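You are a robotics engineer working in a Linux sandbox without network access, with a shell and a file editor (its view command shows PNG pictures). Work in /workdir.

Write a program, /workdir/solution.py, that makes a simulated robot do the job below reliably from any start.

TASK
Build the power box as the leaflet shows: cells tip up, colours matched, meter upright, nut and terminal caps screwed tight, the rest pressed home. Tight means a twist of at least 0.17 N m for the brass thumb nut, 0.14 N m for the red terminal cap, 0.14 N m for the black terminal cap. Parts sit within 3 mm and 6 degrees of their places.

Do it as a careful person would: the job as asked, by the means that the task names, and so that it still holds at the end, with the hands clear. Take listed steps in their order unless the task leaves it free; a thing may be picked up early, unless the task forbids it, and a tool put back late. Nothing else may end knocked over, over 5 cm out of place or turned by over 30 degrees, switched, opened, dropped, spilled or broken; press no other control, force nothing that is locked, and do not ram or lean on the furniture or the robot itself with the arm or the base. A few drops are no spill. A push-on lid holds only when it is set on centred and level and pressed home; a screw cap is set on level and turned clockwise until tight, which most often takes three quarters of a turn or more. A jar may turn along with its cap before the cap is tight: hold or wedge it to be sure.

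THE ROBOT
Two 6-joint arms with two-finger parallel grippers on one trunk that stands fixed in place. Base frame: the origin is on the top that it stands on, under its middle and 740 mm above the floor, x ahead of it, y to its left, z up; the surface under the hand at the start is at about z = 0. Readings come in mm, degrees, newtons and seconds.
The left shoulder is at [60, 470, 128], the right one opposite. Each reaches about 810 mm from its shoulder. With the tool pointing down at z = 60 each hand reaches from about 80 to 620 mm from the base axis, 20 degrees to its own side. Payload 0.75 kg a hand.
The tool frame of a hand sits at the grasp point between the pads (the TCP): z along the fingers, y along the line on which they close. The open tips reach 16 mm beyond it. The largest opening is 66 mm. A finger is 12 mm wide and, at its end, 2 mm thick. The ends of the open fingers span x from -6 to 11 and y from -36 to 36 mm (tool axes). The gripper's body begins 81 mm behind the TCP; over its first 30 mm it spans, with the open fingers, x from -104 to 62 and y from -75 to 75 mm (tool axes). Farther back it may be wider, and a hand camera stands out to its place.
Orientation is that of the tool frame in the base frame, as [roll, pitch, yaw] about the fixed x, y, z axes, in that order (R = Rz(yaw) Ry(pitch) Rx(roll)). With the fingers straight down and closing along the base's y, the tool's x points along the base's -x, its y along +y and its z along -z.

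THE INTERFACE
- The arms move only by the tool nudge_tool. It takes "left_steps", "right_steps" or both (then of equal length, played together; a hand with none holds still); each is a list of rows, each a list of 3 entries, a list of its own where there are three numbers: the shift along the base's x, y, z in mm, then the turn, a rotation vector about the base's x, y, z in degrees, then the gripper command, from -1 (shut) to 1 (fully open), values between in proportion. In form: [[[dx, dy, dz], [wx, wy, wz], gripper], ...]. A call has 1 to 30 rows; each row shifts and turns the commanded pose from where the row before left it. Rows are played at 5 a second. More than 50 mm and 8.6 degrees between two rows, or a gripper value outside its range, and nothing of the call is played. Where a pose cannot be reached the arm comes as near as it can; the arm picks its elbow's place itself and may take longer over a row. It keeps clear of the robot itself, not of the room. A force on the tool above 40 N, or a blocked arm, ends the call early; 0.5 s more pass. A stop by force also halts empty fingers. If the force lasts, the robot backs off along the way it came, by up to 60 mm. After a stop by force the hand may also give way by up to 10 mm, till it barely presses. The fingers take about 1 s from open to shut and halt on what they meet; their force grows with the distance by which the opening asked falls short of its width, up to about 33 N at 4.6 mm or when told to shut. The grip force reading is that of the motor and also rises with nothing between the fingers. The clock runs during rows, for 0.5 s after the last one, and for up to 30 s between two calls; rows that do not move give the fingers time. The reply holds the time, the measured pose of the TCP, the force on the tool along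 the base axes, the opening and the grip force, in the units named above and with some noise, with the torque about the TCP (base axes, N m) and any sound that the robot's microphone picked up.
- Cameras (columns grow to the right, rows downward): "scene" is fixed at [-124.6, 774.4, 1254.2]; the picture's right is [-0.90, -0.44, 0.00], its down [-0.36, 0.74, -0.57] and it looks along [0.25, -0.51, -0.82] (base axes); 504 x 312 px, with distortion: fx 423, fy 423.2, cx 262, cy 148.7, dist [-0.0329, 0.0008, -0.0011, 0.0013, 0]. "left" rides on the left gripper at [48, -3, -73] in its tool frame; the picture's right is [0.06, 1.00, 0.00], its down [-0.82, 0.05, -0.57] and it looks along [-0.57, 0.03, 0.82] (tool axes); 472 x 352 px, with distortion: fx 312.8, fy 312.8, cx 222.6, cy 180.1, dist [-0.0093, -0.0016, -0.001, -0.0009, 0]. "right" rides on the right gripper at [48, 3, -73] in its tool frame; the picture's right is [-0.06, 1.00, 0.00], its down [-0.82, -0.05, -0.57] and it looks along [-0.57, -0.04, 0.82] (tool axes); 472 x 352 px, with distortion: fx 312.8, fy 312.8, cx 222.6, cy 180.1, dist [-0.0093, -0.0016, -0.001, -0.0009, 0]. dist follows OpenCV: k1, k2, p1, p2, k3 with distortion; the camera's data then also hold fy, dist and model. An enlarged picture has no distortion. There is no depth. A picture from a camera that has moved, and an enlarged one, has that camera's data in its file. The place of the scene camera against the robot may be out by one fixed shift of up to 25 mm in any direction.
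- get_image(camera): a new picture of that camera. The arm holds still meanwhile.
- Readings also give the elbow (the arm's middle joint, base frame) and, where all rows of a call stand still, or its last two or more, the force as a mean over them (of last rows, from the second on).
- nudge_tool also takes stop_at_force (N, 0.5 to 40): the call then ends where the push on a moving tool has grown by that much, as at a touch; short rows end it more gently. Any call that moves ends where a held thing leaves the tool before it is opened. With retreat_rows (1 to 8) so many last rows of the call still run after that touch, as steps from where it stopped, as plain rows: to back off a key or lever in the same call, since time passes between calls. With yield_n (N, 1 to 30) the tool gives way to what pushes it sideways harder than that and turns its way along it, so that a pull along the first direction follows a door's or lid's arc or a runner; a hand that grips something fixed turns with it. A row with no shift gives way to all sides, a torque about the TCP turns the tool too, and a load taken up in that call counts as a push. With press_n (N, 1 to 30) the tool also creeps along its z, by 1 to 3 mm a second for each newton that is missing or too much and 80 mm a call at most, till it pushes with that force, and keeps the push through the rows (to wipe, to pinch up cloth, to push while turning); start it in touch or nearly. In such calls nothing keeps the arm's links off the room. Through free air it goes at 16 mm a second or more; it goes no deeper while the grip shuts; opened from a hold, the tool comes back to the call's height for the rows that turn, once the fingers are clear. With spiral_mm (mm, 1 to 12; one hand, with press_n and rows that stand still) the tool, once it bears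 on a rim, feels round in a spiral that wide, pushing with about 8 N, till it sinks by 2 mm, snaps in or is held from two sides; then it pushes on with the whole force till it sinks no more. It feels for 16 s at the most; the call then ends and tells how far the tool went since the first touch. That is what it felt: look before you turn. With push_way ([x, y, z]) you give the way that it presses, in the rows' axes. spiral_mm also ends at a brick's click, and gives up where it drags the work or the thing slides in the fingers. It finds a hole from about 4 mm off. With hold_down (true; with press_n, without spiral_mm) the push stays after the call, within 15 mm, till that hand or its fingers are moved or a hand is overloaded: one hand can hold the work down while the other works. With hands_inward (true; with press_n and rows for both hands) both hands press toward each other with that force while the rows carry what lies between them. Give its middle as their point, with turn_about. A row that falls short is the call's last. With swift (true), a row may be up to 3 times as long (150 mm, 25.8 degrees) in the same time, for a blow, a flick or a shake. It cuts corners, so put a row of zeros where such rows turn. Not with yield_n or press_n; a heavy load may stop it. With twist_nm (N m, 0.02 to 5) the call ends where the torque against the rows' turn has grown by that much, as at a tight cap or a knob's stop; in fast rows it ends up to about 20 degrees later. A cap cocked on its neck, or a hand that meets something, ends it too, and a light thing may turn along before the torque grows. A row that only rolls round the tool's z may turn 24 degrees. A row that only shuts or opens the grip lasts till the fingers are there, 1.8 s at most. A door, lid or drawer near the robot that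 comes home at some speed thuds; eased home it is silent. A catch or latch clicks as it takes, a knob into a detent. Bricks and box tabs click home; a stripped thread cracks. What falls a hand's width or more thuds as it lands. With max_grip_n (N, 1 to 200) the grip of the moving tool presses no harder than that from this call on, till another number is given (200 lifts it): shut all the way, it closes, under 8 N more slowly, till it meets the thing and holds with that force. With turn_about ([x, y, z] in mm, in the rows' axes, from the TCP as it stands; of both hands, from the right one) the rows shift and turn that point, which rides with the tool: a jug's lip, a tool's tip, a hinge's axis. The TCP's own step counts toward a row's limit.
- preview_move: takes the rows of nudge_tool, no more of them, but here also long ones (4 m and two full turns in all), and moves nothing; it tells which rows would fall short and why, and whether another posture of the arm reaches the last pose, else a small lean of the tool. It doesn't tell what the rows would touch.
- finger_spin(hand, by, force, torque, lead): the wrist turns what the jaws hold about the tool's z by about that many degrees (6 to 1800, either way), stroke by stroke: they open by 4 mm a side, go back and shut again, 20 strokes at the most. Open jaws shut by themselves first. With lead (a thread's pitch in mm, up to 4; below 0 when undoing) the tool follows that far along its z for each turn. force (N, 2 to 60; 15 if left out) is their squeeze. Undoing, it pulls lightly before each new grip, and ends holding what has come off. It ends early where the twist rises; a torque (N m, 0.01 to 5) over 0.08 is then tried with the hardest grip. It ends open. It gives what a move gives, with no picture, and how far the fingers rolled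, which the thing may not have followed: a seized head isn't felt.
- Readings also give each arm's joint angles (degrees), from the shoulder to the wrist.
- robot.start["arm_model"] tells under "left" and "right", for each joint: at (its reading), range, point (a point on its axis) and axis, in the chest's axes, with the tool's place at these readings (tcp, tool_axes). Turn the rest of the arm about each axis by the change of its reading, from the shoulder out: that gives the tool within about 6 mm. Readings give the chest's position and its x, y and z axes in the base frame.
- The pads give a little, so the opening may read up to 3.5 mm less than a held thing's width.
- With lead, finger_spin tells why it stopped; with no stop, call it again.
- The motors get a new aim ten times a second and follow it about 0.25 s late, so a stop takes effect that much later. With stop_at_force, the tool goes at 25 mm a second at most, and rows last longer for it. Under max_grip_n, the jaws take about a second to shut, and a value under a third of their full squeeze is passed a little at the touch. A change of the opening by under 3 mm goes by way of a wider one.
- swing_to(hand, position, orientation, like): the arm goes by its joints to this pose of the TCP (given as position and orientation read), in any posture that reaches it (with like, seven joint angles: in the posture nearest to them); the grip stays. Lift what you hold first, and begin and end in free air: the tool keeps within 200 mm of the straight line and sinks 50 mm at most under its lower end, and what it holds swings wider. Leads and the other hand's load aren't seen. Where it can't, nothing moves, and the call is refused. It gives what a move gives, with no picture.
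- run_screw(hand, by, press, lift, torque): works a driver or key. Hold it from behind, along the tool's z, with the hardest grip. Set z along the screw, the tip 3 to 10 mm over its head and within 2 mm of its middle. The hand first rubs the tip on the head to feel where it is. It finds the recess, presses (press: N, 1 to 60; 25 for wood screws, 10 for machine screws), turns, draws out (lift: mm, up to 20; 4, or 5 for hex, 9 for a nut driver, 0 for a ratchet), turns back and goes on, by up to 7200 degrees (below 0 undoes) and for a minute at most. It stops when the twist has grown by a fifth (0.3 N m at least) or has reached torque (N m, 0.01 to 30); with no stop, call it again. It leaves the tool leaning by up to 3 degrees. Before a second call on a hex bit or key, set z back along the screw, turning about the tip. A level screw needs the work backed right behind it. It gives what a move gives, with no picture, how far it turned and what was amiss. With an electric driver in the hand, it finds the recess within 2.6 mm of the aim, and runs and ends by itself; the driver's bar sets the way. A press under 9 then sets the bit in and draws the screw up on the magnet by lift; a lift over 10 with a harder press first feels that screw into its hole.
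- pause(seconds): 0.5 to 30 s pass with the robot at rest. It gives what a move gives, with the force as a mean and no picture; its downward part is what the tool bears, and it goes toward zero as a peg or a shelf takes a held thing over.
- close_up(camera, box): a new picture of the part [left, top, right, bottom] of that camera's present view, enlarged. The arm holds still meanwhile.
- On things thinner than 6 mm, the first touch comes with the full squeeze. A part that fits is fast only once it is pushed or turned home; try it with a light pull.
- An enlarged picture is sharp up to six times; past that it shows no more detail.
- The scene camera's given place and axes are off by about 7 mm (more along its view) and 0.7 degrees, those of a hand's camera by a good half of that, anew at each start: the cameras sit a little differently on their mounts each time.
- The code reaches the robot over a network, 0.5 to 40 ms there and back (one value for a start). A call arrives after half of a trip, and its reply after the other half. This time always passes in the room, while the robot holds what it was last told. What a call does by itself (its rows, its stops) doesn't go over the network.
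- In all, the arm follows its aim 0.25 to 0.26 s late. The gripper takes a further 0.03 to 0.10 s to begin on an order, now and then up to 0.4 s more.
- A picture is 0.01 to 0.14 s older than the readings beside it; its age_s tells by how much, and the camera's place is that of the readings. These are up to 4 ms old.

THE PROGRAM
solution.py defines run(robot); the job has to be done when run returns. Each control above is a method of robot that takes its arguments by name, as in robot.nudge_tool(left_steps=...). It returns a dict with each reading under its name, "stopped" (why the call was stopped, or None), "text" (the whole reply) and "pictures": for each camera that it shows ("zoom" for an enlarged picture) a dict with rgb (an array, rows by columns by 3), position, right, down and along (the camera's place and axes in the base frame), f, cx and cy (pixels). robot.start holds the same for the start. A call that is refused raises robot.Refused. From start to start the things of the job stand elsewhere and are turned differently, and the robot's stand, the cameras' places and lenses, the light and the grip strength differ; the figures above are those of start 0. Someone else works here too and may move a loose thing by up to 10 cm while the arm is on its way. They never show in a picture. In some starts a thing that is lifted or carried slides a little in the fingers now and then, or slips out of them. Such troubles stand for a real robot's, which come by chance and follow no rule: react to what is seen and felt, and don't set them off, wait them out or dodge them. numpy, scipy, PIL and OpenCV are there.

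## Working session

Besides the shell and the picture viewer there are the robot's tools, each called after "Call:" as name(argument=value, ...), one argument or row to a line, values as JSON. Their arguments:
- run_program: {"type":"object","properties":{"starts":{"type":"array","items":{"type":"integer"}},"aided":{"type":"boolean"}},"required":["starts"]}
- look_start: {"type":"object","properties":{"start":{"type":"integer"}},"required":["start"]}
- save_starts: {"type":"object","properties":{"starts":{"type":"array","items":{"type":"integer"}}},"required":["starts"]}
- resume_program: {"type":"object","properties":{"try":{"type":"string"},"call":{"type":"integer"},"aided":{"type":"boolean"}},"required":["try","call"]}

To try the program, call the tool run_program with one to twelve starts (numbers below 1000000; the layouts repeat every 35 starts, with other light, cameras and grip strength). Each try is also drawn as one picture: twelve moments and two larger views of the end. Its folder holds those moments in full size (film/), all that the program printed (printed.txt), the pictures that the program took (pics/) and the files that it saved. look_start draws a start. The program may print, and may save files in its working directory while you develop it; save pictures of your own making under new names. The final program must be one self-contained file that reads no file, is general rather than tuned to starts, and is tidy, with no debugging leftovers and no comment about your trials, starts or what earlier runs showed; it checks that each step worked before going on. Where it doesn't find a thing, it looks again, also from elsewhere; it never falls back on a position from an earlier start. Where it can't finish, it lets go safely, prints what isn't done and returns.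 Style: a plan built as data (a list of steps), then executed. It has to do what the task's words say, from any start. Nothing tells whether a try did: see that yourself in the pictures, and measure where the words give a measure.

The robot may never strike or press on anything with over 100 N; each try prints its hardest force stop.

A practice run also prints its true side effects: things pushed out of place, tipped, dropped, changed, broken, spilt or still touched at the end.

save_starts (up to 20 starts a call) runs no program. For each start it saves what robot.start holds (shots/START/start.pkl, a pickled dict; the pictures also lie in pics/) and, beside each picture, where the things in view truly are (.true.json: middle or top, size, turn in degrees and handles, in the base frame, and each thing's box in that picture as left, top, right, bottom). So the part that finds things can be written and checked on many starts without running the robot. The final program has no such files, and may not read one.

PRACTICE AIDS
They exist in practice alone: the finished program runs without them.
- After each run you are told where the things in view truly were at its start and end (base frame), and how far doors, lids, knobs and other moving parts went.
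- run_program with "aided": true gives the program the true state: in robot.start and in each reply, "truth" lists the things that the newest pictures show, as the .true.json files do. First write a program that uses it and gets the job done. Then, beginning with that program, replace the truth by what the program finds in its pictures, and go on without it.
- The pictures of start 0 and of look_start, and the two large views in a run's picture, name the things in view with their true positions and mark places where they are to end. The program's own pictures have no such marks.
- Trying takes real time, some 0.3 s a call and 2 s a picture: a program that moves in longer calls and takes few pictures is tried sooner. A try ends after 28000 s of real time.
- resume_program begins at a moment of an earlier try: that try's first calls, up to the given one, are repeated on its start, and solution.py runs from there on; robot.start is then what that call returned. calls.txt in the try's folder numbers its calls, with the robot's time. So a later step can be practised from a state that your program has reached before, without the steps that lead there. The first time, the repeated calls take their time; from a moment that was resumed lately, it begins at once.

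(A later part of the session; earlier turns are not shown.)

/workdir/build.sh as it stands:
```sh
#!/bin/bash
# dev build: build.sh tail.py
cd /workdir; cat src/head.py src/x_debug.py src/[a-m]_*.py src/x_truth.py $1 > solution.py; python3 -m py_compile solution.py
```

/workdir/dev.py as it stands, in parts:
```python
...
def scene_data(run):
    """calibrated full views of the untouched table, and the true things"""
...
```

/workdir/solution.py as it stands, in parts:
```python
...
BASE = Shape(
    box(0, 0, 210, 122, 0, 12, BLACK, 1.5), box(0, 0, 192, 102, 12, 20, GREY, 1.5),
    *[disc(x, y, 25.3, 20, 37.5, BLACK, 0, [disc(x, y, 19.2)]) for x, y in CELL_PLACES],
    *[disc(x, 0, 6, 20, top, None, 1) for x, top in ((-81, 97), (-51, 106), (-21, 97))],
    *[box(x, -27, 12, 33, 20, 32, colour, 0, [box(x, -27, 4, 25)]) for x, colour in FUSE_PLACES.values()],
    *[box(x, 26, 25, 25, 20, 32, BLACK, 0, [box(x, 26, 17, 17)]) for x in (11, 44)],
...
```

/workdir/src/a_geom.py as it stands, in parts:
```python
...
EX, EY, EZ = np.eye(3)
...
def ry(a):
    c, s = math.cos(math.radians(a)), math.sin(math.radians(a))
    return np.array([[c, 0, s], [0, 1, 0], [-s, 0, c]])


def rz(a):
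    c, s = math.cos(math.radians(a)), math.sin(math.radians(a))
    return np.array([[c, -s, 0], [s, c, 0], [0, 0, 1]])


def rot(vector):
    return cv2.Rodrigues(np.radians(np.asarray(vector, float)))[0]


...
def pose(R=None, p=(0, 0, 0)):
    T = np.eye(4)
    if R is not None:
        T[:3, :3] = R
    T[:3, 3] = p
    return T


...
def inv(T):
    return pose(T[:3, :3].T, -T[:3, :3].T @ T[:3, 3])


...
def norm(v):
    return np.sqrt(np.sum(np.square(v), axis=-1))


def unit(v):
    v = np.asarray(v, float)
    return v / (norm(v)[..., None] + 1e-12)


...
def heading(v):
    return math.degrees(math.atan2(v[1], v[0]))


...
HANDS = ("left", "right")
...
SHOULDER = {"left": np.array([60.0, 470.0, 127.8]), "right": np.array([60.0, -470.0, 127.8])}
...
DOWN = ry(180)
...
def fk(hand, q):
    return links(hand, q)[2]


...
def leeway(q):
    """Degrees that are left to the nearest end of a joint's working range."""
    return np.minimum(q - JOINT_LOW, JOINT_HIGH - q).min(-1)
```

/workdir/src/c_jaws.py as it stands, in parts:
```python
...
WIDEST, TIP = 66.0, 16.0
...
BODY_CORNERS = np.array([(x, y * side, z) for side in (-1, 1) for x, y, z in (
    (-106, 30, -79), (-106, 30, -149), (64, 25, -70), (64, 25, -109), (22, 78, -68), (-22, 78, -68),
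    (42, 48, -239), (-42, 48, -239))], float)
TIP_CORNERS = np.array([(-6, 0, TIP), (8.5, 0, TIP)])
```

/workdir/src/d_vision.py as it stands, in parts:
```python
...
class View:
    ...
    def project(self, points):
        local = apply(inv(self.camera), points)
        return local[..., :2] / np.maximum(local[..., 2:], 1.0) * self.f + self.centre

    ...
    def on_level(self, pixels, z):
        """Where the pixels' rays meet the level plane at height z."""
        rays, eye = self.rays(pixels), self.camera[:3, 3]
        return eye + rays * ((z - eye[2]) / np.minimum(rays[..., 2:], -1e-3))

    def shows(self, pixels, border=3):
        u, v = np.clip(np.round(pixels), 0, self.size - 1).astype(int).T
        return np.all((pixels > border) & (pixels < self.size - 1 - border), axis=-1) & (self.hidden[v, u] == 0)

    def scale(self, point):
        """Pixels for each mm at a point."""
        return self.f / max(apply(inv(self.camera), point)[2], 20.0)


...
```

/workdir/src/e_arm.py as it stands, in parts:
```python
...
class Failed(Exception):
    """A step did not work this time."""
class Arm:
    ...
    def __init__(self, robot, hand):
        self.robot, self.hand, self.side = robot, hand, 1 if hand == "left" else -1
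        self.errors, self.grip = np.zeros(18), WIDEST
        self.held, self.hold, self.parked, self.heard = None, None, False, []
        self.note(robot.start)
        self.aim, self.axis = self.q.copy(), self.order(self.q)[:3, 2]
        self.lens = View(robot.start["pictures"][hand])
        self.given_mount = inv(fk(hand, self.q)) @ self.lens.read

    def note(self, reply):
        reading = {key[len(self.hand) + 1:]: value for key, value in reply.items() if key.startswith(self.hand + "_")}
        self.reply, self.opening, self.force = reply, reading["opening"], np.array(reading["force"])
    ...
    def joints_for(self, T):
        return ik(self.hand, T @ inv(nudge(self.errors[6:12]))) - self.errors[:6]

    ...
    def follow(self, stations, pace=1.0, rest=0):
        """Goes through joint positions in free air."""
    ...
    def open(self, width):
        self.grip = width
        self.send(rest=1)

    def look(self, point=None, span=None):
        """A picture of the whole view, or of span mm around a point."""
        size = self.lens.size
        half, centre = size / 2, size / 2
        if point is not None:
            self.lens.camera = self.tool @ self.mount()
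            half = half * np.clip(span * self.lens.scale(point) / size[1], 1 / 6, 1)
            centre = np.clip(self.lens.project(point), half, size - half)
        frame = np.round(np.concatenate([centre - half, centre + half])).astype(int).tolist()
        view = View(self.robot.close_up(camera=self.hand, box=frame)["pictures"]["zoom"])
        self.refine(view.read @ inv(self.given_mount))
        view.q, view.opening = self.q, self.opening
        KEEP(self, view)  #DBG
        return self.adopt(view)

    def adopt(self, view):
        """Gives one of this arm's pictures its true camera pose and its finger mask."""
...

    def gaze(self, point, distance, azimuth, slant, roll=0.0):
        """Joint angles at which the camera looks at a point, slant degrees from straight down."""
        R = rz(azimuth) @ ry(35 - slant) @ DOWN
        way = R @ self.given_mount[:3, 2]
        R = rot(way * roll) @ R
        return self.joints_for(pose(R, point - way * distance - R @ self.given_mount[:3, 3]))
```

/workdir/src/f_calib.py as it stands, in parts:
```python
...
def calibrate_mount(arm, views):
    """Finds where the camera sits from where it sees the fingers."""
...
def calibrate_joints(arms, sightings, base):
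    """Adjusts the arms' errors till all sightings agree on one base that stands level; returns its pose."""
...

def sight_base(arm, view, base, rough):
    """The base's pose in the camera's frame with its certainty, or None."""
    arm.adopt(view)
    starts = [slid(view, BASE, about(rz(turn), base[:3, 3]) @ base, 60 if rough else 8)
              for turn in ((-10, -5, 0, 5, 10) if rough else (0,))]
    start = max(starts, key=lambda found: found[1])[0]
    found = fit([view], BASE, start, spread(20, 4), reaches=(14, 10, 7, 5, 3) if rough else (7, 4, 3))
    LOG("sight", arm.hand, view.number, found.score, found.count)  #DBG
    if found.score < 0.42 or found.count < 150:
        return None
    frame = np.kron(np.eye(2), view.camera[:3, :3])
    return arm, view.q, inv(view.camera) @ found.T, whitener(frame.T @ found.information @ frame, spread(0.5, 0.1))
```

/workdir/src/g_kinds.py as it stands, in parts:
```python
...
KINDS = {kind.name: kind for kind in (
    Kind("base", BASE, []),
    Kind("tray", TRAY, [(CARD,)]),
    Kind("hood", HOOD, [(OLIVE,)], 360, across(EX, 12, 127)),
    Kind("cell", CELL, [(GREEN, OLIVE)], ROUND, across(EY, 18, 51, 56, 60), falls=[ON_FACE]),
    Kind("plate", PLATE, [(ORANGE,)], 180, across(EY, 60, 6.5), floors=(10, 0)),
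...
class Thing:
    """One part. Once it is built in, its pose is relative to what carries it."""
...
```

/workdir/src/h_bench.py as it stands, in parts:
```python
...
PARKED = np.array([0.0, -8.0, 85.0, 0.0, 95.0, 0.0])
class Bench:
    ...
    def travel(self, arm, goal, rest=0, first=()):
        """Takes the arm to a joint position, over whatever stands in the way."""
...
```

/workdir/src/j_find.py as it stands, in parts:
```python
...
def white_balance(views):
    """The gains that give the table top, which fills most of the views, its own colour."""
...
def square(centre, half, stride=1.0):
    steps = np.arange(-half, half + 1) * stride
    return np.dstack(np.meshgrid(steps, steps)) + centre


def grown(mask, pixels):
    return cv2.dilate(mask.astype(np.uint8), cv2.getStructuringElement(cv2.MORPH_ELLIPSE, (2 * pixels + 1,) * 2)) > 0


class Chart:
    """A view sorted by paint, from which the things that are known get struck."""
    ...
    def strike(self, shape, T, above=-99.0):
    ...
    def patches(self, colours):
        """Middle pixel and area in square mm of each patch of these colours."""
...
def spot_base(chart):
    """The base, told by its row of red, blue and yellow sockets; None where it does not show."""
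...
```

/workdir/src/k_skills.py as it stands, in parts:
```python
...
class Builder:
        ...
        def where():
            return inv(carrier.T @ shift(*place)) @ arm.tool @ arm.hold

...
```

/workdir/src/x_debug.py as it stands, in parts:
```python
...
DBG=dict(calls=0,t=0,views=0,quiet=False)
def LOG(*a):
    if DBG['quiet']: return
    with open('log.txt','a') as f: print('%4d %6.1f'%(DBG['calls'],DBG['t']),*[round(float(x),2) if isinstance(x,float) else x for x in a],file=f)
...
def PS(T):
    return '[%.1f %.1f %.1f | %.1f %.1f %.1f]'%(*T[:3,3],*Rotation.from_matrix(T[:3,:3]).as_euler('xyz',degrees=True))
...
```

View /tmp/a.png

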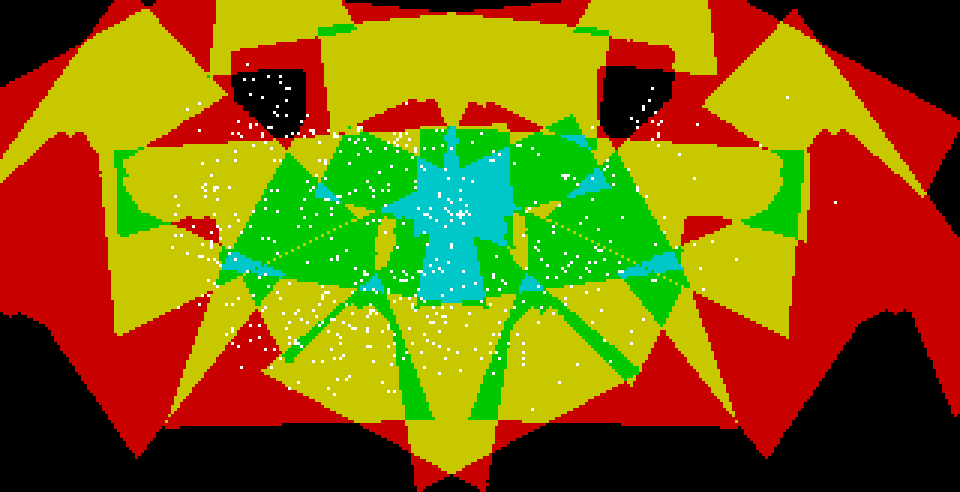

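```bash
cd /workdir && python3 - <<'E'
p='/workdir/src/e_arm.py';s=open(p).read()
a=s.index('    def gaze(')
s=s[:a]+'''    def gazes(self, point, distances, slants):
        """Joint positions, high over the table, at which the camera looks at a point; and the camera's poses."""
        mount, tools = self.mount(), []
        for turn, slant, roll in itertools.product(range(-75, 76, 25), slants, range(-90, 91, 45)):
            R = rz(heading(point - SHOULDER[self.hand]) + turn) @ ry(35 - slant) @ DOWN
            R = rot(R @ mount[:3, 2] * roll) @ R
            tools += [pose(R, point - R @ (mount[:3, 2] * distance + mount[:3, 3])) for distance in distances]
        tools = np.array(tools)
        q = self.joints_for(tools)
        x, y, z = np.moveaxis(tools[:, :3, :3] @ np.vstack([BODY_CORNERS, TIP_CORNERS]).T + tools[:, :3, 3:], 1, 0)
        free = (z > np.where(x > 430, 290, 190)) & (np.hypot(x, y) > 120) & (np.abs(y) < 540) & (x > 0) & (x < 540)
        safe = free.all(1) & (leeway(q) > 3) & (q[:, 1] > -18) & (tools[:, 2, 2] < -0.5)
        return q[safe], tools[safe] @ mount


'''
s=s.replace("view.q, view.opening = self.q, self.opening","view.arm, view.q, view.opening = self, self.q, self.opening")
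s=s.replace("self.errors, self.grip = np.zeros(18), WIDEST","self.errors, self.gains, self.grip = np.zeros(18), np.ones(3), WIDEST")
s=s.replace("""        self.given_mount = inv(fk(hand, self.q)) @ self.lens.read
""","""        self.given_mount = inv(fk(hand, self.q)) @ self.lens.read
        self.lens.q, self.lens.opening = self.q, WIDEST
        self.adopt(self.lens)
""")
open(p,'w').write(s)
p='/workdir/src/f_calib.py';s=open(p).read()
s=s.replace('''def sight_base(arm, view, base, rough):
    """The base's pose in the camera's frame with its certainty, or None."""
    arm.adopt(view)
''','''def sight_base(view, base, rough):
    """The base's pose in the camera's frame with its certainty, or None."""
    arm = view.arm
    arm.adopt(view)
''')
open(p,'w').write(s)
E
git -C /workdir status >/dev/null 2>&1 || true
mv src/k_skills.py src/l_skills.py
cat > src/k_scout.py <<'E'
# ---------------------------------------------------------------- looking around

TABLE = np.array([(x, y, 15.0) for x in range(20, 631, 30) for y in range(-740, 561, 30)
                  if 130 < min(math.hypot(x - s[0], y - s[1]) for s in SHOULDER.values()) < 690 and math.hypot(x, y) > 70])


class Scout:
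    def __init__(self, bench):
        self.bench, self.arms = bench, bench.arms
        self.outlooks = {arm: self.list_outlooks(arm) for arm in self.arms}

    @staticmethod
    def list_outlooks(arm):
        """Joint positions to look from, the camera's place at each, and which cells of the table it sees well."""
        points = itertools.product((120, 240, 360, 480), arm.side * np.arange(0, 661, 110), [0])
        q, cameras = map(np.concatenate, zip(*(arm.gazes(np.array(p), (400, 480), (-15, 5, 20)) for p in points)))
        lens, sees = copy.copy(arm.lens), []
        lens.hidden = grown(lens.hidden, 22)
        for lens.camera in cameras:
            rays = TABLE - lens.camera[:3, 3]
            sees.append(lens.shows(lens.project(TABLE), 25) & (unit(rays)[:, 2] < -0.74) & (TABLE[:, 1] * arm.side > -200))
        return q, cameras[:, :3, 3], np.array(sees)

    def tour(self, cells, stations):
        """Takes the cameras around till the cells have been in view, keeping off the stations that were used before.
        Yields a picture from each place."""
        wanted, least = cells.astype(float), 0.015 * cells.sum()
        while True:
            choices = []
            for arm in self.arms:
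                q, eyes, sees = self.outlooks[arm]
                gain = sees @ wanted * np.all([norm(eyes - eye) > 50 for eye in stations], 0)
                worth = gain / (300 + 250 * arm.parked + np.abs(q - arm.q).max(1))
                choices.append((worth.max(), gain[worth.argmax()], arm, worth.argmax()))
            _, gain, arm, best = max(choices, key=lambda choice: choice[0])
            if gain <= least:
                return
            q, eye, sees = (column[best] for column in self.outlooks[arm])
            stations.append(eye)
            if self.visit(arm, q):
                wanted[sees] = 0
                yield arm.look()

    def visit(self, arm, q, opening=WIDEST):
        arm.grip = opening
        try:
            self.bench.travel(arm, q, rest=1)
        except Failed:
            return False
        return True

    def calibrate(self):
        """Finds the base and calibrates both arms on it."""
        stations, base = [], None
        for view in itertools.chain(*(self.tour(norm(TABLE - [330, 0, 0]) < reach, stations) for reach in (220, 400, 900))):
            view.arm.gains = white_balance([view])
            base = spot_base(Chart(view))
            if base is not None:
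                break
        else:
            raise Failed("the base was not found")
        close = []
        for arm in sorted(self.arms, key=lambda arm: arm.parked):
            options = arm.gazes(base[:3, 3] + 20 * EZ, (330, 420, 520), (10, 25, 40, 55))[0]
            options, chosen, whole = options[np.abs(options[:, 5]) < 120], [arm.q], []
            for _ in range(5):
                chosen.append(options[np.argmax(np.min([norm((options - q) * [2, 2, 1, 1, 1, 0.6]) for q in chosen], 0))])
            for q, opening in zip(sorted(chosen[1:], key=lambda q: -q[5] * arm.q[5]), (WIDEST, 30, WIDEST, WIDEST, WIDEST)):
                if not self.visit(arm, q, opening):
                    continue
                if opening < WIDEST:
                    whole.append(arm.look())
                    arm.open(WIDEST)
                whole.append(arm.look())
                arm.gains = white_balance(whole)
                spotted = spot_base(Chart(whole[-1]))
                base = base if spotted is None else spotted
                close.append((arm.look(base[:3, 3] + 30 * EZ, 240), base))
            calibrate_mount(arm, whole)
        base = calibrate_joints(self.arms, [s for s in (sight_base(view, T, True) for view, T in close) if s], base)
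        base = calibrate_joints(self.arms, [s for s in (sight_base(view, base, False) for view, _ in close) if s], base)
        LOG("calib", DBG["calib"], PS(base))  #DBG
        self.bench.things = [Thing(KINDS["base"], base)]


E
cat > /tmp/tail.py <<'E'
def run(robot):
    B=Builder(robot);S=Scout(B.bench)
    for a in B.arms: a.follow([PARKED]);a.parked=True
    DBG['tag']='calib';S.calibrate();tried=[]
    kinds=[k for n,k in KINDS.items() if n not in('base','hood','tray')]
    for view in S.tour(np.ones(len(TABLE),bool),[]):
        LOG('survey',view.number,view.arm.hand,view.camera[:3,3]);chart=Chart(view);chart.strike(BASE,B.bench.things[0].T);DBG['tag']='zoom';here=[]
        for colours in sorted({c for k in kinds for c in k.marks}):
            for pixel,area in chart.patches(colours):
                place=view.on_level(pixel,20);around=chart.at(square(pixel,6,(20+area**.5)*view.scale(place)/6))
                if not 25<area<5500 or GROUND[around].sum()<.25*np.sum(around!=UNSEEN) or norm(TABLE-place).min()>50 or sum(norm(p-place)<18 for p in tried)>=2 or any(norm(p-place)<25 for p in here): continue
                tried.append(place);here.append(place);view.arm.look(place,130)
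        DBG['tag']='survey'
    pickle.dump((B.bench.things[0].T,{a.hand:a.gains for a in B.arms}),open('base.pkl','wb'))
    LOG('end')
E
./build.sh /tmp/tail.py && cat fake.py | head -40 && cat > /tmp/t.py <<'E'
from dev import *
V,T=scene_data('011_start2');vs={v.hand:v for v in V if v.opening>60};A=[vs[h].arm for h in HANDS]
for a in A: a.lens=vs[a.hand];a.q=PARKED;a.parked=True;a.look=lambda a=a:a
t=time.time();S=Scout(Bench(A));print(time.time()-t,len(TABLE),[o[2].shape for o in S.outlooks.values()])
def visit(a,q):
    for b in A: b.parked=b is not a;b.q=PARKED
    a.q=q;return True
S.visit=visit;st=[]
for r in range(2):
    for a in S.tour(np.ones(len(TABLE),bool),st): print(r,a.hand,a.q.round(),st[-1].round())
print(TABLE[~np.any([o[2].any(0) for o in S.outlooks.values()],0)][:,:2].tolist())
E
./py /tmp/t.py
```

```text
# kinematic stand-in for the robot: checks that a program runs and that its rows are legal
import pickle,numpy as np,sys
class Fake:
    class Refused(Exception): pass
    def __init__(s,G,n=1):
        import json
        s.G=G;s.start=pickle.load(open(f'/workdir/shots/{n}/start.pkl','rb'));s.start['truth']=json.load(open(f'/workdir/shots/{n}/pics/000_scene.true.json'))['things']
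        s.r=dict(s.start);s.T={h:G['pose'](G['Rotation'].from_euler('xyz',s.r[h+'_orientation'],degrees=True).as_matrix(),s.r[h+'_position']) for h in G['HANDS']}
        s.M={h:G['inv'](s.T[h])@G['View'](s.start['pictures'][h]).read for h in s.T}
    def nudge_tool(s,**kw):
        G=s.G;s.r=dict(s.r)
        for h in s.T:
            for d,w,g in kw.get(h+'_steps',[]):
                assert G['norm'](d)<=50 and G['norm'](w)<=8.6
                s.T[h]=G['pose'](G['rot'](w)@s.T[h][:3,:3],s.T[h][:3,3]+d);s.r['t']+=.2;s.r[h+'_opening']=33*(g+1)
            s.r[h+'_position']=list(s.T[h][:3,3]);s.r[h+'_orientation']=list(G['Rotation'].from_matrix(s.T[h][:3,:3]).as_euler('xyz',degrees=True))
            s.r[h+'_joint angles']=list(np.insert(G['ik'](h,s.T[h])*G['SENSE'][h],2,0))
        s.r['t']+=.5;s.r['text']='';s.r['stopped']=None;return s.r
    def close_up(s,camera,box):
        C=s.T[camera]@s.M[camera];p=dict(s.start['pictures'][camera]);p.update(right=C[:3,0],down=C[:3,1],along=C[:3,2],position=C[:3,3])
        return dict(pictures=dict(zoom=p))
if __name__=='__main__':
    import os;G={};exec(open('solution.py').read(),G);d='/tmp/fake/start'+sys.argv[1];os.makedirs(d,exist_ok=True);os.chdir(d);os.system(f'rm -f {d}/*')
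    G['run'](Fake(G,int(sys.argv[1])))
0.29767608642578125 824 [(464, 824), (462, 824)]
0 right [  6.  -8.  74.  39. 114.  89.] [ 316. -332.  478.]
0 right [52. -5. 77. 40. 96. 78.] [ 166. -147.  451.]
0 left [-15.  -5.  72. -30. 110. -92.] [329. 299. 478.]
0 left [-31.   4.  63. -22. 106. -70.] [316. 221. 451.]
0 right [  22.  -12.   82.  -36.   95. -138.] [ 408. -433.  463.]
0 right [  37.  -16.   83.   -4.   76. -163.] [ 362. -264.  478.]
0 right [ 29. -17. 107. -41. 116. -78.] [ 294. -460.  386.]
0 right [ 72. -12.  78. -34. 115. -89.] [ 234. -264.  478.]
0 left [-49. -14. 100. -27. 115. -80.] [149. 229. 386.]
1 left [ -51.  -13.   82.  -13.   93. -101.] [202. 176. 451.]
1 left [-44.   7.  65. -35.  95. -75.] [259. 129. 451.]
1 right [ 24. -13.  79. -34. 115. -88.] [ 323. -464.  478.]
1 right [ 25.  -7.  74. -25. 110. -66.] [ 350. -430.  451.]
1 right [  72.   -2.   66.  -28.   99. -116.] [ 260. -150.  478.]
1 left [-40.   2.  69.  45. 107. 129.] [417. 328. 463.]
1 left [-73. -12.  80.  38. 114.  93.] [235. 264. 478.]
1 right [  5.   4.  61.   6.  92. 136.] [ 485. -386.  451.]
[[20.0, -740.0], [20.0, -710.0], [20.0, -680.0], [20.0, -650.0], [20.0, -620.0], [50.0, -740.0], [50.0, -710.0], [50.0, -680.0], [50.0, -650.0], [80.0, -740.0], [620.0, -740.0]]
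```

Call:
run_program(
  starts=[37,38,40,42,43,47,48,55,56,61,63,64],
  aided=true,
)

```text
start 37: the program ran to its end; ended at 90 s after 155 calls; force stops 0; side effects: none; picture: runs/019_start37/film.png
truly, at the start (base frame, mm): power box base middle [342.0, -2.0, 53.0], turned -90.0 degrees; battery cell middle [234.0, 148.0, 33.0], turned 113.0 degrees; battery cell middle [450.0, 56.0, 33.0], turned -102.0 degrees; battery cell middle [230.0, -91.0, 33.0], turned 64.0 degrees; battery cell middle [246.0, 46.0, 33.0], turned 166.0 degrees; battery cell middle [247.0, 96.0, 33.0], turned 65.0 degrees; contact plate middle [260.0, -195.0, 14.0], turned -90.0 degrees; brass thumb nut middle [116.0, -40.0, 8.0], turned 170.0 degrees; red fuse middle [375.0, 129.0, 5.0], turned 95.0 degrees; blue fuse middle [484.0, 13.0, 17.0], turned -4.0 degrees; yellow fuse middle [249.0, -24.0, 17.0], turned -13.0 degrees; relay middle [182.0, -93.0, 18.0], turned -40.0 degrees; relay middle [145.0, 94.0, 18.0], turned -165.0 degrees; finned charger middle [407.0, 223.0, 33.0], turned -120.0 degrees; power box hood middle [370.0, -237.0, 68.0], turned -85.0 degrees; volt meter middle [232.0, -336.0, 13.0], turned 4.0 degrees
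truly, at the end (base frame, mm): power box base middle [342.0, -2.0, 53.0], turned -90.0 degrees; battery cell middle [234.0, 148.0, 33.0], turned 113.0 degrees; battery cell middle [450.0, 56.0, 33.0], turned -102.0 degrees; battery cell middle [230.0, -91.0, 33.0], turned 64.0 degrees; battery cell middle [232.0, 277.0, 33.0], turned -75.0 degrees; battery cell middle [246.0, 46.0, 33.0], turned 166.0 degrees; battery cell middle [247.0, 96.0, 33.0], turned 65.0 degrees; contact plate middle [260.0, -195.0, 14.0], turned -90.0 degrees; brass thumb nut middle [116.0, -40.0, 8.0], turned 170.0 degrees; red fuse middle [375.0, 129.0, 5.0], turned 95.0 degrees; blue fuse middle [484.0, 13.0, 17.0], turned -4.0 degrees; yellow fuse middle [249.0, -24.0, 17.0], turned -13.0 degrees; relay middle [182.0, -93.0, 18.0], turned -40.0 degrees; relay middle [145.0, 94.0, 18.0], turned -165.0 degrees; power box hood middle [370.0, -237.0, 68.0], turned -85.0 degrees; volt meter middle [232.0, -336.0, 13.0], turned 4.0 degrees

start 38: the program ran to its end; ended at 90 s after 154 calls; force stops 0; side effects: none; picture: runs/019_start38/film.png
truly, at the start (base frame, mm): power box base middle [347.0, 4.0, 53.0], turned 87.0 degrees; battery cell middle [48.0, 105.0, 33.0], turned 110.0 degrees; battery cell middle [271.0, 265.0, 38.0], turned 32.0 degrees; battery cell middle [246.0, 30.0, 33.0], turned -178.0 degrees; battery cell middle [193.0, 133.0, 33.0], turned 162.0 degrees; battery cell middle [70.0, 173.0, 33.0], turned -2.0 degrees; battery cell middle [204.0, 323.0, 38.0], turned -28.0 degrees; contact plate middle [186.0, -151.0, 14.0], turned -104.0 degrees; brass thumb nut middle [189.0, -2.0, 8.0], turned 25.0 degrees; red fuse middle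 [289.0, 397.0, 17.0], turned -66.0 degrees; blue fuse middle [237.0, 95.0, 17.0], turned 77.0 degrees; yellow fuse middle [398.0, 238.0, 17.0], turned -6.0 degrees; relay middle [322.0, 232.0, 24.0], turned -33.0 degrees; finned charger middle [130.0, 91.0, 8.0], turned -3.0 degrees; power box hood middle [490.0, -237.0, 68.0], turned 173.0 degrees; volt meter middle [91.0, -210.0, 13.0], turned 160.0 degrees
truly, at the end (base frame, mm): power box base middle [347.0, 4.0, 53.0], turned 87.0 degrees; battery cell middle [48.0, 105.0, 33.0], turned 110.0 degrees; battery cell middle [271.0, 265.0, 38.0], turned 32.0 degrees; battery cell middle [246.0, 30.0, 33.0], turned -178.0 degrees; battery cell middle [193.0, 133.0, 33.0], turned 162.0 degrees; battery cell middle [70.0, 173.0, 33.0], turned -2.0 degrees; battery cell middle [204.0, 323.0, 38.0], turned -28.0 degrees; contact plate middle [186.0, -151.0, 14.0], turned -104.0 degrees; brass thumb nut middle [189.0, -2.0, 8.0], turned 25.0 degrees; red fuse middle [289.0, 397.0, 17.0], turned -66.0 degrees; blue fuse middle [237.0, 95.0, 17.0], turned 77.0 degrees; yellow fuse middle [398.0, 238.0, 17.0], turned -6.0 degrees; relay middle [322.0, 232.0, 24.0], turned -33.0 degrees; relay middle [473.0, 346.0, 18.0], turned 62.0 degrees; finned charger middle [130.0, 91.0, 8.0], turned -3.0 degrees; power box hood middle [490.0, -237.0, 68.0], turned 173.0 degrees

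start 40: the program ran to its end; ended at 90 s after 175 calls; force stops 0; side effects: none; picture: runs/019_start40/film.png
truly, at the start (base frame, mm): power box base middle [273.0, -79.0, 53.0], turned -85.0 degrees; battery cell middle [119.0, 307.0, 33.0], turned 34.0 degrees; battery cell middle [238.0, 318.0, 9.0], turned 179.0 degrees; battery cell middle [51.0, 203.0, 33.0], turned 30.0 degrees; battery cell middle [382.0, 234.0, 38.0], turned 72.0 degrees; contact plate middle [246.0, -285.0, 14.0], turned -93.0 degrees; brass thumb nut middle [231.0, -449.0, 8.0], turned -16.0 degrees; red fuse middle [397.0, 56.0, 17.0], turned 64.0 degrees; blue fuse middle [369.0, -18.0, 17.0], turned -1.0 degrees; yellow fuse middle [145.0, -83.0, 17.0], turned -63.0 degrees; relay middle [124.0, 16.0, 18.0], turned 122.0 degrees; relay middle [416.0, 8.0, 18.0], turned -174.0 degrees; finned charger middle [325.0, 334.0, 8.0], turned 115.0 degrees; power box hood middle [371.0, -326.0, 68.0], turned -82.0 degrees; volt meter middle [91.0, -122.0, 13.0], turned 11.0 degrees; charging outlet middle [534.0, -265.0, 13.0], turned 170.0 degrees
truly, at the end (base frame, mm): power box base middle [273.0, -79.0, 53.0], turned -85.0 degrees; battery cell middle [238.0, 318.0, 9.0], turned 179.0 degrees; battery cell middle [51.0, 203.0, 33.0], turned 30.0 degrees; battery cell middle [382.0, 234.0, 38.0], turned 72.0 degrees; contact plate middle [246.0, -285.0, 14.0], turned -93.0 degrees; brass thumb nut middle [231.0, -449.0, 8.0], turned -16.0 degrees; red fuse middle [397.0, 56.0, 17.0], turned 64.0 degrees; blue fuse middle [369.0, -18.0, 17.0], turned -1.0 degrees; yellow fuse middle [145.0, -83.0, 17.0], turned -63.0 degrees; relay middle [124.0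, 16.0, 18.0], turned 122.0 degrees; relay middle [416.0, 8.0, 18.0], turned -174.0 degrees; finned charger middle [325.0, 334.0, 8.0], turned 115.0 degrees; power box hood middle [371.0, -326.0, 68.0], turned -82.0 degrees; volt meter middle [91.0, -122.0, 13.0], turned 11.0 degrees; charging outlet middle [534.0, -265.0, 13.0], turned 170.0 degrees; switch knob middle [139.0, -265.0, 9.0], turned 143.0 degrees

start 42: the program ran to its end; ended at 88 s after 168 calls; force stops 0; side effects: none; picture: runs/019_start42/film.png
truly, at the start (base frame, mm): power box base middle [410.0, -190.0, 53.0], turned -107.0 degrees; battery cell middle [293.0, -2.0, 38.0], turned 100.0 degrees; battery cell middle [526.0, 74.0, 33.0], turned -54.0 degrees; battery cell middle [287.0, -140.0, 33.0], turned 5.0 degrees; battery cell middle [188.0, 61.0, 33.0], turned -120.0 degrees; battery cell middle [468.0, 154.0, 33.0], turned -114.0 degrees; battery cell middle [200.0, -123.0, 33.0], turned -86.0 degrees; contact plate middle [254.0, -415.0, 14.0], turned -84.0 degrees; brass thumb nut middle [361.0, -643.0, 8.0], turned 173.0 degrees; red fuse middle [102.0, -122.0, 17.0], turned -143.0 degrees; blue fuse middle [173.0, 8.0, 17.0], turned -13.0 degrees; yellow fuse middle [254.0, -187.0, 17.0], turned -23.0 degrees; relay middle [373.0, 189.0, 18.0], turned -154.0 degrees; relay middle [268.0, -259.0, 18.0], turned 156.0 degrees; finned charger middle [185.0, -253.0, 8.0], turned -37.0 degrees; power box hood middle [540.0, -563.0, 68.0], turned 101.0 degrees
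truly, at the end (base frame, mm): power box base middle [410.0, -190.0, 53.0], turned -107.0 degrees; battery cell middle [293.0, -2.0, 38.0], turned 100.0 degrees; battery cell middle [526.0, 74.0, 33.0], turned -54.0 degrees; battery cell middle [287.0, -140.0, 33.0], turned 5.0 degrees; battery cell middle [188.0, 61.0, 33.0], turned -120.0 degrees; battery cell middle [468.0, 154.0, 33.0], turned -114.0 degrees; battery cell middle [200.0, -123.0, 33.0], turned -86.0 degrees; contact plate middle [254.0, -415.0, 14.0], turned -84.0 degrees; brass thumb nut middle [361.0, -643.0, 8.0], turned 173.0 degrees; red fuse middle [102.0, -122.0, 17.0], turned -143.0 degrees; blue fuse middle [173.0, 8.0, 17.0], turned -13.0 degrees; yellow fuse middle [254.0, -187.0, 17.0], turned -23.0 degrees; relay middle [373.0, 189.0, 18.0], turned -154.0 degrees; relay middle [268.0, -259.0, 18.0], turned 156.0 degrees; finned charger middle [185.0, -253.0, 8.0], turned -37.0 degrees; power box hood middle [540.0, -563.0, 68.0], turned 101.0 degrees

start 43: the program ran to its end; ended at 93 s after 159 calls; force stops 0; side effects: none; picture: runs/019_start43/film.png
truly, at the start (base frame, mm): power box base middle [345.0, 42.0, 53.0], turned -90.0 degrees; battery cell middle [288.0, 461.0, 33.0], turned 145.0 degrees; battery cell middle [212.0, 207.0, 9.0], turned 91.0 degrees; battery cell middle [341.0, 356.0, 38.0], turned 180.0 degrees; battery cell middle [357.0, 455.0, 33.0], turned 132.0 degrees; battery cell middle [244.0, 43.0, 33.0], turned -76.0 degrees; battery cell middle [539.0, 312.0, 33.0], turned -125.0 degrees; contact plate middle [240.0, -176.0, 14.0], turned -97.0 degrees; brass thumb nut middle [145.0, 45.0, 8.0], turned -94.0 degrees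; red fuse middle [202.0, 285.0, 17.0], turned -60.0 degrees; blue fuse middle [395.0, 409.0, 17.0], turned -108.0 degrees; yellow fuse middle [520.0, 440.0, 17.0], turned -84.0 degrees; relay middle [451.0, 58.0, 18.0], turned -71.0 degrees; relay middle [136.0, 184.0, 18.0], turned -30.0 degrees; finned charger middle [477.0, 362.0, 11.0], turned -180.0 degrees; power box hood middle [410.0, -187.0, 68.0], turned -91.0 degrees
truly, at the end (base frame, mm): power box base middle [345.0, 42.0, 53.0], turned -90.0 degrees; battery cell middle [288.0, 461.0, 33.0], turned 145.0 degrees; battery cell middle [212.0, 207.0, 9.0], turned 91.0 degrees; battery cell middle [341.0, 356.0, 38.0], turned 180.0 degrees; battery cell middle [357.0, 455.0, 33.0], turned 132.0 degrees; battery cell middle [244.0, 43.0, 33.0], turned -76.0 degrees; battery cell middle [539.0, 312.0, 33.0], turned -125.0 degrees; contact plate middle [240.0, -176.0, 14.0], turned -97.0 degrees; brass thumb nut middle [145.0, 45.0, 8.0], turned -94.0 degrees; red fuse middle [202.0, 285.0, 17.0], turned -60.0 degrees; blue fuse middle [395.0, 409.0, 17.0], turned -108.0 degrees; yellow fuse middle [520.0, 440.0, 17.0], turned -84.0 degrees; relay middle [451.0, 58.0, 18.0], turned -71.0 degrees; relay middle [136.0, 184.0, 18.0], turned -30.0 degrees; finned charger middle [477.0, 362.0, 11.0], turned -180.0 degrees; power box hood middle [410.0, -187.0, 68.0], turned -91.0 degrees

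start 47: the program ran to its end; ended at 89 s after 172 calls; force stops 0; side effects: none; picture: runs/019_start47/film.png
truly, at the start (base frame, mm): power box base middle [345.0, -10.0, 53.0], turned -90.0 degrees; battery cell middle [454.0, 298.0, 33.0], turned -146.0 degrees; battery cell middle [508.0, 271.0, 33.0], turned 54.0 degrees; battery cell middle [179.0, 165.0, 33.0], turned -61.0 degrees; battery cell middle [473.0, 189.0, 9.0], turned -94.0 degrees; battery cell middle [209.0, 214.0, 9.0], turned -83.0 degrees; battery cell middle [146.0, 205.0, 33.0], turned -156.0 degrees; contact plate middle [329.0, -216.0, 14.0], turned -98.0 degrees; brass thumb nut middle [165.0, -147.0, 8.0], turned 32.0 degrees; red fuse middle [314.0, 397.0, 17.0], turned -134.0 degrees; blue fuse middle [350.0, 329.0, 22.0], turned 5.0 degrees; yellow fuse middle [390.0, 412.0, 17.0], turned -8.0 degrees; relay middle [219.0, 53.0, 18.0], turned 62.0 degrees; relay middle [102.0, 6.0, 18.0], turned 127.0 degrees; finned charger middle [460.0, 87.0, 8.0], turned -56.0 degrees; power box hood middle [487.0, -313.0, 68.0], turned -81.0 degrees
truly, at the end (base frame, mm): power box base middle [345.0, -10.0, 53.0], turned -90.0 degrees; battery cell middle [454.0, 298.0, 33.0], turned -146.0 degrees; battery cell middle [508.0, 271.0, 33.0], turned 54.0 degrees; battery cell middle [179.0, 165.0, 33.0], turned -61.0 degrees; battery cell middle [473.0, 189.0, 9.0], turned -94.0 degrees; battery cell middle [209.0, 214.0, 9.0], turned -83.0 degrees; battery cell middle [146.0, 205.0, 33.0], turned -156.0 degrees; contact plate middle [329.0, -216.0, 14.0], turned -98.0 degrees; brass thumb nut middle [165.0, -147.0, 8.0], turned 32.0 degrees; red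 fuse middle [314.0, 397.0, 17.0], turned -134.0 degrees; blue fuse middle [350.0, 329.0, 22.0], turned 5.0 degrees; yellow fuse middle [390.0, 412.0, 17.0], turned -8.0 degrees; relay middle [219.0, 53.0, 18.0], turned 62.0 degrees; relay middle [102.0, 6.0, 18.0], turned 127.0 degrees; finned charger middle [460.0, 87.0, 8.0], turned -56.0 degrees; power box hood middle [487.0, -313.0, 68.0], turned -81.0 degrees

start 48: the program ran to its end; ended at 90 s after 166 calls; force stops 0; side effects: none; picture: runs/019_start48/film.png
truly, at the start (base frame, mm): power box base middle [404.0, -24.0, 53.0], turned -104.0 degrees; battery cell middle [352.0, 306.0, 38.0], turned -57.0 degrees; battery cell middle [45.0, 193.0, 33.0], turned -126.0 degrees; battery cell middle [245.0, 136.0, 33.0], turned 143.0 degrees; battery cell middle [107.0, 93.0, 33.0], turned 111.0 degrees; battery cell middle [299.0, 399.0, 33.0], turned -110.0 degrees; battery cell middle [250.0, 15.0, 33.0], turned 100.0 degrees; contact plate middle [258.0, -163.0, 14.0], turned -94.0 degrees; brass thumb nut middle [249.0, -283.0, 8.0], turned -98.0 degrees; red fuse middle [344.0, 197.0, 10.0], turned 21.0 degrees; blue fuse middle [489.0, 334.0, 17.0], turned 125.0 degrees; yellow fuse middle [325.0, 289.0, 24.0], turned -110.0 degrees; relay middle [146.0, 20.0, 18.0], turned -123.0 degrees; relay middle [126.0, -67.0, 18.0], turned 74.0 degrees; finned charger middle [227.0, 391.0, 8.0], turned -8.0 degrees; power box hood middle [410.0, -272.0, 68.0], turned -86.0 degrees
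truly, at the end (base frame, mm): power box base middle [404.0, -24.0, 53.0], turned -104.0 degrees; battery cell middle [352.0, 306.0, 38.0], turned -57.0 degrees; battery cell middle [45.0, 193.0, 33.0], turned -126.0 degrees; battery cell middle [245.0, 136.0, 33.0], turned 143.0 degrees; battery cell middle [107.0, 93.0, 33.0], turned 111.0 degrees; battery cell middle [250.0, 15.0, 33.0], turned 100.0 degrees; contact plate middle [258.0, -163.0, 14.0], turned -94.0 degrees; brass thumb nut middle [249.0, -283.0, 8.0], turned -98.0 degrees; red fuse middle [344.0, 197.0, 10.0], turned 21.0 degrees; blue fuse middle [489.0, 334.0, 17.0], turned 125.0 degrees; yellow fuse middle [325.0, 289.0, 24.0], turned -110.0 degrees; relay middle [146.0, 20.0, 18.0], turned -123.0 degrees; relay middle [126.0, -67.0, 18.0], turned 74.0 degrees; finned charger middle [227.0, 391.0, 8.0], turned -8.0 degrees; power box hood middle [410.0, -272.0, 68.0], turned -86.0 degrees; volt meter middle [163.0, -238.0, 13.0], turned -165.0 degrees

start 55: the program ran to its end; ended at 82 s after 189 calls; force stops 0; side effects: none; picture: runs/019_start55/film.png
truly, at the start (base frame, mm): power box base middle [266.0, 21.0, 53.0], turned -38.0 degrees; battery cell middle [386.0, 368.0, 9.0], turned -178.0 degrees; battery cell middle [289.0, 366.0, 9.0], turned -165.0 degrees; battery cell middle [371.0, 408.0, 9.0], turned 122.0 degrees; battery cell middle [450.0, 182.0, 33.0], turned 78.0 degrees; battery cell middle [194.0, 299.0, 33.0], turned 159.0 degrees; battery cell middle [450.0, 132.0, 33.0], turned -28.0 degrees; contact plate middle [337.0, -226.0, 14.0], turned -63.0 degrees; brass thumb nut middle [457.0, -111.0, 8.0], turned -26.0 degrees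; red fuse middle [404.0, 210.0, 22.0], turned 155.0 degrees; yellow fuse middle [198.0, 182.0, 17.0], turned 87.0 degrees; relay middle [480.0, 261.0, 13.0], turned 124.0 degrees; relay middle [121.0, 249.0, 18.0], turned -113.0 degrees; finned charger middle [345.0, 222.0, 33.0], turned -137.0 degrees; power box hood middle [503.0, -302.0, 68.0], turned 1.0 degrees; charging outlet middle [223.0, -201.0, 13.0], turned -18.0 degrees
truly, at the end (base frame, mm): power box base middle [266.0, 21.0, 53.0], turned -38.0 degrees; battery cell middle [386.0, 368.0, 9.0], turned -178.0 degrees; battery cell middle [450.0, 182.0, 33.0], turned 78.0 degrees; battery cell middle [194.0, 299.0, 33.0], turned 159.0 degrees; battery cell middle [450.0, 132.0, 33.0], turned -28.0 degrees; contact plate middle [337.0, -226.0, 14.0], turned -63.0 degrees; brass thumb nut middle [457.0, -111.0, 8.0], turned -26.0 degrees; red fuse middle [404.0, 210.0, 22.0], turned 155.0 degrees; blue fuse middle [193.0, 371.0, 17.0], turned 127.0 degrees; yellow fuse middle [198.0, 182.0, 17.0], turned 87.0 degrees; relay middle [480.0, 261.0, 13.0], turned 124.0 degrees; relay middle [121.0, 249.0, 18.0], turned -113.0 degrees; finned charger middle [345.0, 222.0, 33.0], turned -137.0 degrees; power box hood middle [503.0, -302.0, 68.0], turned 1.0 degrees; volt meter middle [473.0, -416.0, 13.0], turned -4.0 degrees; charging outlet middle [223.0, -201.0, 13.0], turned -18.0 degrees

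start 56: the program ran to its end; ended at 97 s after 182 calls; force stops 0; side effects: none; picture: runs/019_start56/film.png
truly, at the start (base frame, mm): power box base middle [371.0, 20.0, 53.0], turned -96.0 degrees; battery cell middle [182.0, 129.0, 33.0], turned 152.0 degrees; battery cell middle [512.0, 293.0, 33.0], turned -61.0 degrees; battery cell middle [570.0, 327.0, 33.0], turned 143.0 degrees; battery cell middle [270.0, 393.0, 33.0], turned -20.0 degrees; battery cell middle [121.0, 135.0, 33.0], turned -44.0 degrees; battery cell middle [252.0, 159.0, 38.0], turned 42.0 degrees; contact plate middle [313.0, -170.0, 14.0], turned -66.0 degrees; brass thumb nut middle [455.0, -138.0, 8.0], turned 161.0 degrees; red fuse middle [191.0, 220.0, 17.0], turned -45.0 degrees; blue fuse middle [85.0, -15.0, 17.0], turned -134.0 degrees; yellow fuse middle [265.0, 3.0, 17.0], turned -80.0 degrees; relay middle [165.0, 269.0, 18.0], turned 107.0 degrees; relay middle [478.0, 229.0, 13.0], turned -71.0 degrees; finned charger middle [186.0, 14.0, 8.0], turned -54.0 degrees; power box hood middle [387.0, -314.0, 68.0], turned -4.0 degrees
truly, at the end (base frame, mm): power box base middle [371.0, 20.0, 53.0], turned -96.0 degrees; battery cell middle [182.0, 129.0, 33.0], turned 152.0 degrees; battery cell middle [512.0, 293.0, 33.0], turned -61.0 degrees; battery cell middle [570.0, 327.0, 33.0], turned 143.0 degrees; battery cell middle [121.0, 135.0, 33.0], turned -44.0 degrees; battery cell middle [252.0, 159.0, 38.0], turned 42.0 degrees; contact plate middle [313.0, -170.0, 14.0], turned -66.0 degrees; brass thumb nut middle [455.0, -138.0, 8.0], turned 161.0 degrees; red fuse middle [191.0, 220.0, 17.0], turned -45.0 degrees; blue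 fuse middle [85.0, -15.0, 17.0], turned -134.0 degrees; yellow fuse middle [265.0, 3.0, 17.0], turned -80.0 degrees; relay middle [165.0, 269.0, 18.0], turned 107.0 degrees; relay middle [478.0, 229.0, 13.0], turned -71.0 degrees; finned charger middle [186.0, 14.0, 8.0], turned -54.0 degrees; power box hood middle [387.0, -314.0, 68.0], turned -4.0 degrees; volt meter middle [210.0, -412.0, 13.0], turned 23.0 degrees

start 61: the program ran to its end; ended at 85 s after 149 calls; force stops 0; side effects: none; picture: runs/019_start61/film.png
truly, at the start (base frame, mm): power box base middle [342.0, -34.0, 53.0], turned -158.0 degrees; battery cell middle [553.0, 268.0, 33.0], turned -56.0 degrees; battery cell middle [130.0, 365.0, 33.0], turned -2.0 degrees; battery cell middle [473.0, 273.0, 9.0], turned -90.0 degrees; battery cell middle [383.0, 103.0, 33.0], turned 118.0 degrees; battery cell middle [104.0, -53.0, 33.0], turned 141.0 degrees; battery cell middle [180.0, 21.0, 33.0], turned -33.0 degrees; contact plate middle [284.0, -251.0, 14.0], turned -114.0 degrees; brass thumb nut middle [204.0, -193.0, 8.0], turned 17.0 degrees; red fuse middle [146.0, 114.0, 17.0], turned 52.0 degrees; blue fuse middle [134.0, 257.0, 17.0], turned 174.0 degrees; yellow fuse middle [129.0, 65.0, 17.0], turned -63.0 degrees; relay middle [322.0, 389.0, 18.0], turned 172.0 degrees; relay middle [485.0, 151.0, 13.0], turned -75.0 degrees; finned charger middle [211.0, 209.0, 8.0], turned 145.0 degrees; power box hood middle [423.0, -263.0, 68.0], turned -85.0 degrees
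truly, at the end (base frame, mm): power box base middle [342.0, -34.0, 53.0], turned -158.0 degrees; battery cell middle [553.0, 268.0, 33.0], turned -56.0 degrees; battery cell middle [130.0, 365.0, 33.0], turned -2.0 degrees; battery cell middle [473.0, 273.0, 9.0], turned -90.0 degrees; battery cell middle [383.0, 103.0, 33.0], turned 118.0 degrees; battery cell middle [104.0, -53.0, 33.0], turned 141.0 degrees; battery cell middle [180.0, 21.0, 33.0], turned -33.0 degrees; contact plate middle [284.0, -251.0, 14.0], turned -114.0 degrees; brass thumb nut middle [204.0, -193.0, 8.0], turned 17.0 degrees; red fuse middle [146.0, 114.0, 17.0], turned 52.0 degrees; blue fuse middle [134.0, 257.0, 17.0], turned 174.0 degrees; yellow fuse middle [129.0, 65.0, 17.0], turned -63.0 degrees; relay middle [322.0, 389.0, 18.0], turned 172.0 degrees; relay middle [485.0, 151.0, 13.0], turned -75.0 degrees; finned charger middle [211.0, 209.0, 8.0], turned 145.0 degrees; power box hood middle [423.0, -263.0, 68.0], turned -85.0 degrees

start 63: the program ran to its end; ended at 99 s after 172 calls; force stops 0; side effects: none; picture: runs/019_start63/film.png
truly, at the start (base frame, mm): power box base middle [295.0, 40.0, 53.0], turned -90.0 degrees; battery cell middle [388.0, 56.0, 33.0], turned 52.0 degrees; battery cell middle [47.0, 92.0, 33.0], turned -167.0 degrees; battery cell middle [310.0, 459.0, 33.0], turned -59.0 degrees; battery cell middle [374.0, 181.0, 33.0], turned 23.0 degrees; battery cell middle [119.0, 2.0, 33.0], turned -127.0 degrees; battery cell middle [171.0, 15.0, 33.0], turned -160.0 degrees; contact plate middle [253.0, -128.0, 14.0], turned -93.0 degrees; brass thumb nut middle [18.0, -137.0, 8.0], turned -48.0 degrees; red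 fuse middle [385.0, 395.0, 22.0], turned 57.0 degrees; blue fuse middle [389.0, 134.0, 17.0], turned 167.0 degrees; yellow fuse middle [210.0, 56.0, 17.0], turned -6.0 degrees; relay middle [403.0, 2.0, 18.0], turned 17.0 degrees; finned charger middle [178.0, 256.0, 11.0], turned 1.0 degrees; power box hood middle [417.0, -299.0, 68.0], turned 106.0 degrees; volt meter middle [129.0, -228.0, 13.0], turned 40.0 degrees
truly, at the end (base frame, mm): power box base middle [295.0, 40.0, 53.0], turned -90.0 degrees; battery cell middle [388.0, 56.0, 33.0], turned 52.0 degrees; battery cell middle [47.0, 92.0, 33.0], turned -167.0 degrees; battery cell middle [310.0, 459.0, 33.0], turned -59.0 degrees; battery cell middle [374.0, 181.0, 33.0], turned 23.0 degrees; battery cell middle [119.0, 2.0, 33.0], turned -127.0 degrees; battery cell middle [171.0, 15.0, 33.0], turned -160.0 degrees; contact plate middle [253.0, -128.0, 14.0], turned -93.0 degrees; brass thumb nut middle [18.0, -137.0, 8.0], turned -48.0 degrees; red fuse middle [385.0, 395.0, 22.0], turned 57.0 degrees; blue fuse middle [389.0, 134.0, 17.0], turned 167.0 degrees; yellow fuse middle [210.0, 56.0, 17.0], turned -6.0 degrees; relay middle [403.0, 2.0, 18.0], turned 17.0 degrees; relay middle [153.0, 342.0, 18.0], turned -161.0 degrees; finned charger middle [178.0, 256.0, 11.0], turned 1.0 degrees; power box hood middle [417.0, -299.0, 68.0], turned 106.0 degrees

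start 64: the program ran to its end; ended at 86 s after 173 calls; force stops 0; side effects: none; picture: runs/019_start64/film.png
truly, at the start (base frame, mm): power box base middle [217.0, -84.0, 53.0], turned -23.0 degrees; battery cell middle [243.0, 306.0, 33.0], turned 146.0 degrees; battery cell middle [201.0, 49.0, 33.0], turned 146.0 degrees; battery cell middle [468.0, 90.0, 33.0], turned -25.0 degrees; battery cell middle [387.0, 228.0, 38.0], turned -146.0 degrees; battery cell middle [305.0, 303.0, 33.0], turned 141.0 degrees; battery cell middle [398.0, -37.0, 33.0], turned 47.0 degrees; contact plate middle [261.0, -241.0, 14.0], turned -78.0 degrees; brass thumb nut middle [294.0, -406.0, 8.0], turned 73.0 degrees; red fuse middle [112.0, 49.0, 17.0], turned 60.0 degrees; blue fuse middle [485.0, 202.0, 17.0], turned -58.0 degrees; yellow fuse middle [226.0, 266.0, 6.0], turned 131.0 degrees; relay middle [444.0, -84.0, 18.0], turned -115.0 degrees; relay middle [509.0, 287.0, 18.0], turned -74.0 degrees; finned charger middle [417.0, 75.0, 31.0], turned 6.0 degrees; power box hood middle [444.0, -384.0, 68.0], turned 13.0 degrees
truly, at the end (base frame, mm): power box base middle [217.0, -84.0, 53.0], turned -23.0 degrees; battery cell middle [243.0, 306.0, 33.0], turned 146.0 degrees; battery cell middle [201.0, 49.0, 33.0], turned 146.0 degrees; battery cell middle [468.0, 90.0, 33.0], turned -25.0 degrees; battery cell middle [387.0, 228.0, 38.0], turned -146.0 degrees; battery cell middle [305.0, 303.0, 33.0], turned 141.0 degrees; battery cell middle [398.0, -37.0, 33.0], turned 47.0 degrees; contact plate middle [261.0, -241.0, 14.0], turned -78.0 degrees; brass thumb nut middle [294.0, -406.0, 8.0], turned 73.0 degrees; red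 fuse middle [112.0, 49.0, 17.0], turned 60.0 degrees; blue fuse middle [485.0, 202.0, 17.0], turned -58.0 degrees; yellow fuse middle [226.0, 266.0, 6.0], turned 131.0 degrees; relay middle [444.0, -84.0, 18.0], turned -115.0 degrees; relay middle [509.0, 287.0, 18.0], turned -74.0 degrees; finned charger middle [417.0, 75.0, 31.0], turned 6.0 degrees; power box hood middle [444.0, -384.0, 68.0], turned 13.0 degrees
```

Call:
save_starts(
  starts=[37,38,40,42,43,47,48,55,56,61,63,64],
)

```text
shots/37: start.pkl, pics/000_scene.true.json, pics/000_right.true.json, pics/000_left.true.json
shots/38: start.pkl, pics/000_scene.true.json, pics/000_right.true.json, pics/000_left.true.json
shots/40: start.pkl, pics/000_scene.true.json, pics/000_right.true.json, pics/000_left.true.json
shots/42: start.pkl, pics/000_scene.true.json, pics/000_right.true.json, pics/000_left.true.json
shots/43: start.pkl, pics/000_scene.true.json, pics/000_right.true.json, pics/000_left.true.json
shots/47: start.pkl, pics/000_scene.true.json, pics/000_right.true.json, pics/000_left.true.json
shots/48: start.pkl, pics/000_scene.true.json, pics/000_right.true.json, pics/000_left.true.json
shots/55: start.pkl, pics/000_scene.true.json, pics/000_right.true.json, pics/000_left.true.json
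shots/56: start.pkl, pics/000_scene.true.json, pics/000_right.true.json, pics/000_left.true.json
shots/61: start.pkl, pics/000_scene.true.json, pics/000_right.true.json, pics/000_left.true.json
shots/63: start.pkl, pics/000_scene.true.json, pics/000_right.true.json, pics/000_left.true.json
shots/64: start.pkl, pics/000_scene.true.json, pics/000_right.true.json, pics/000_left.true.json
```

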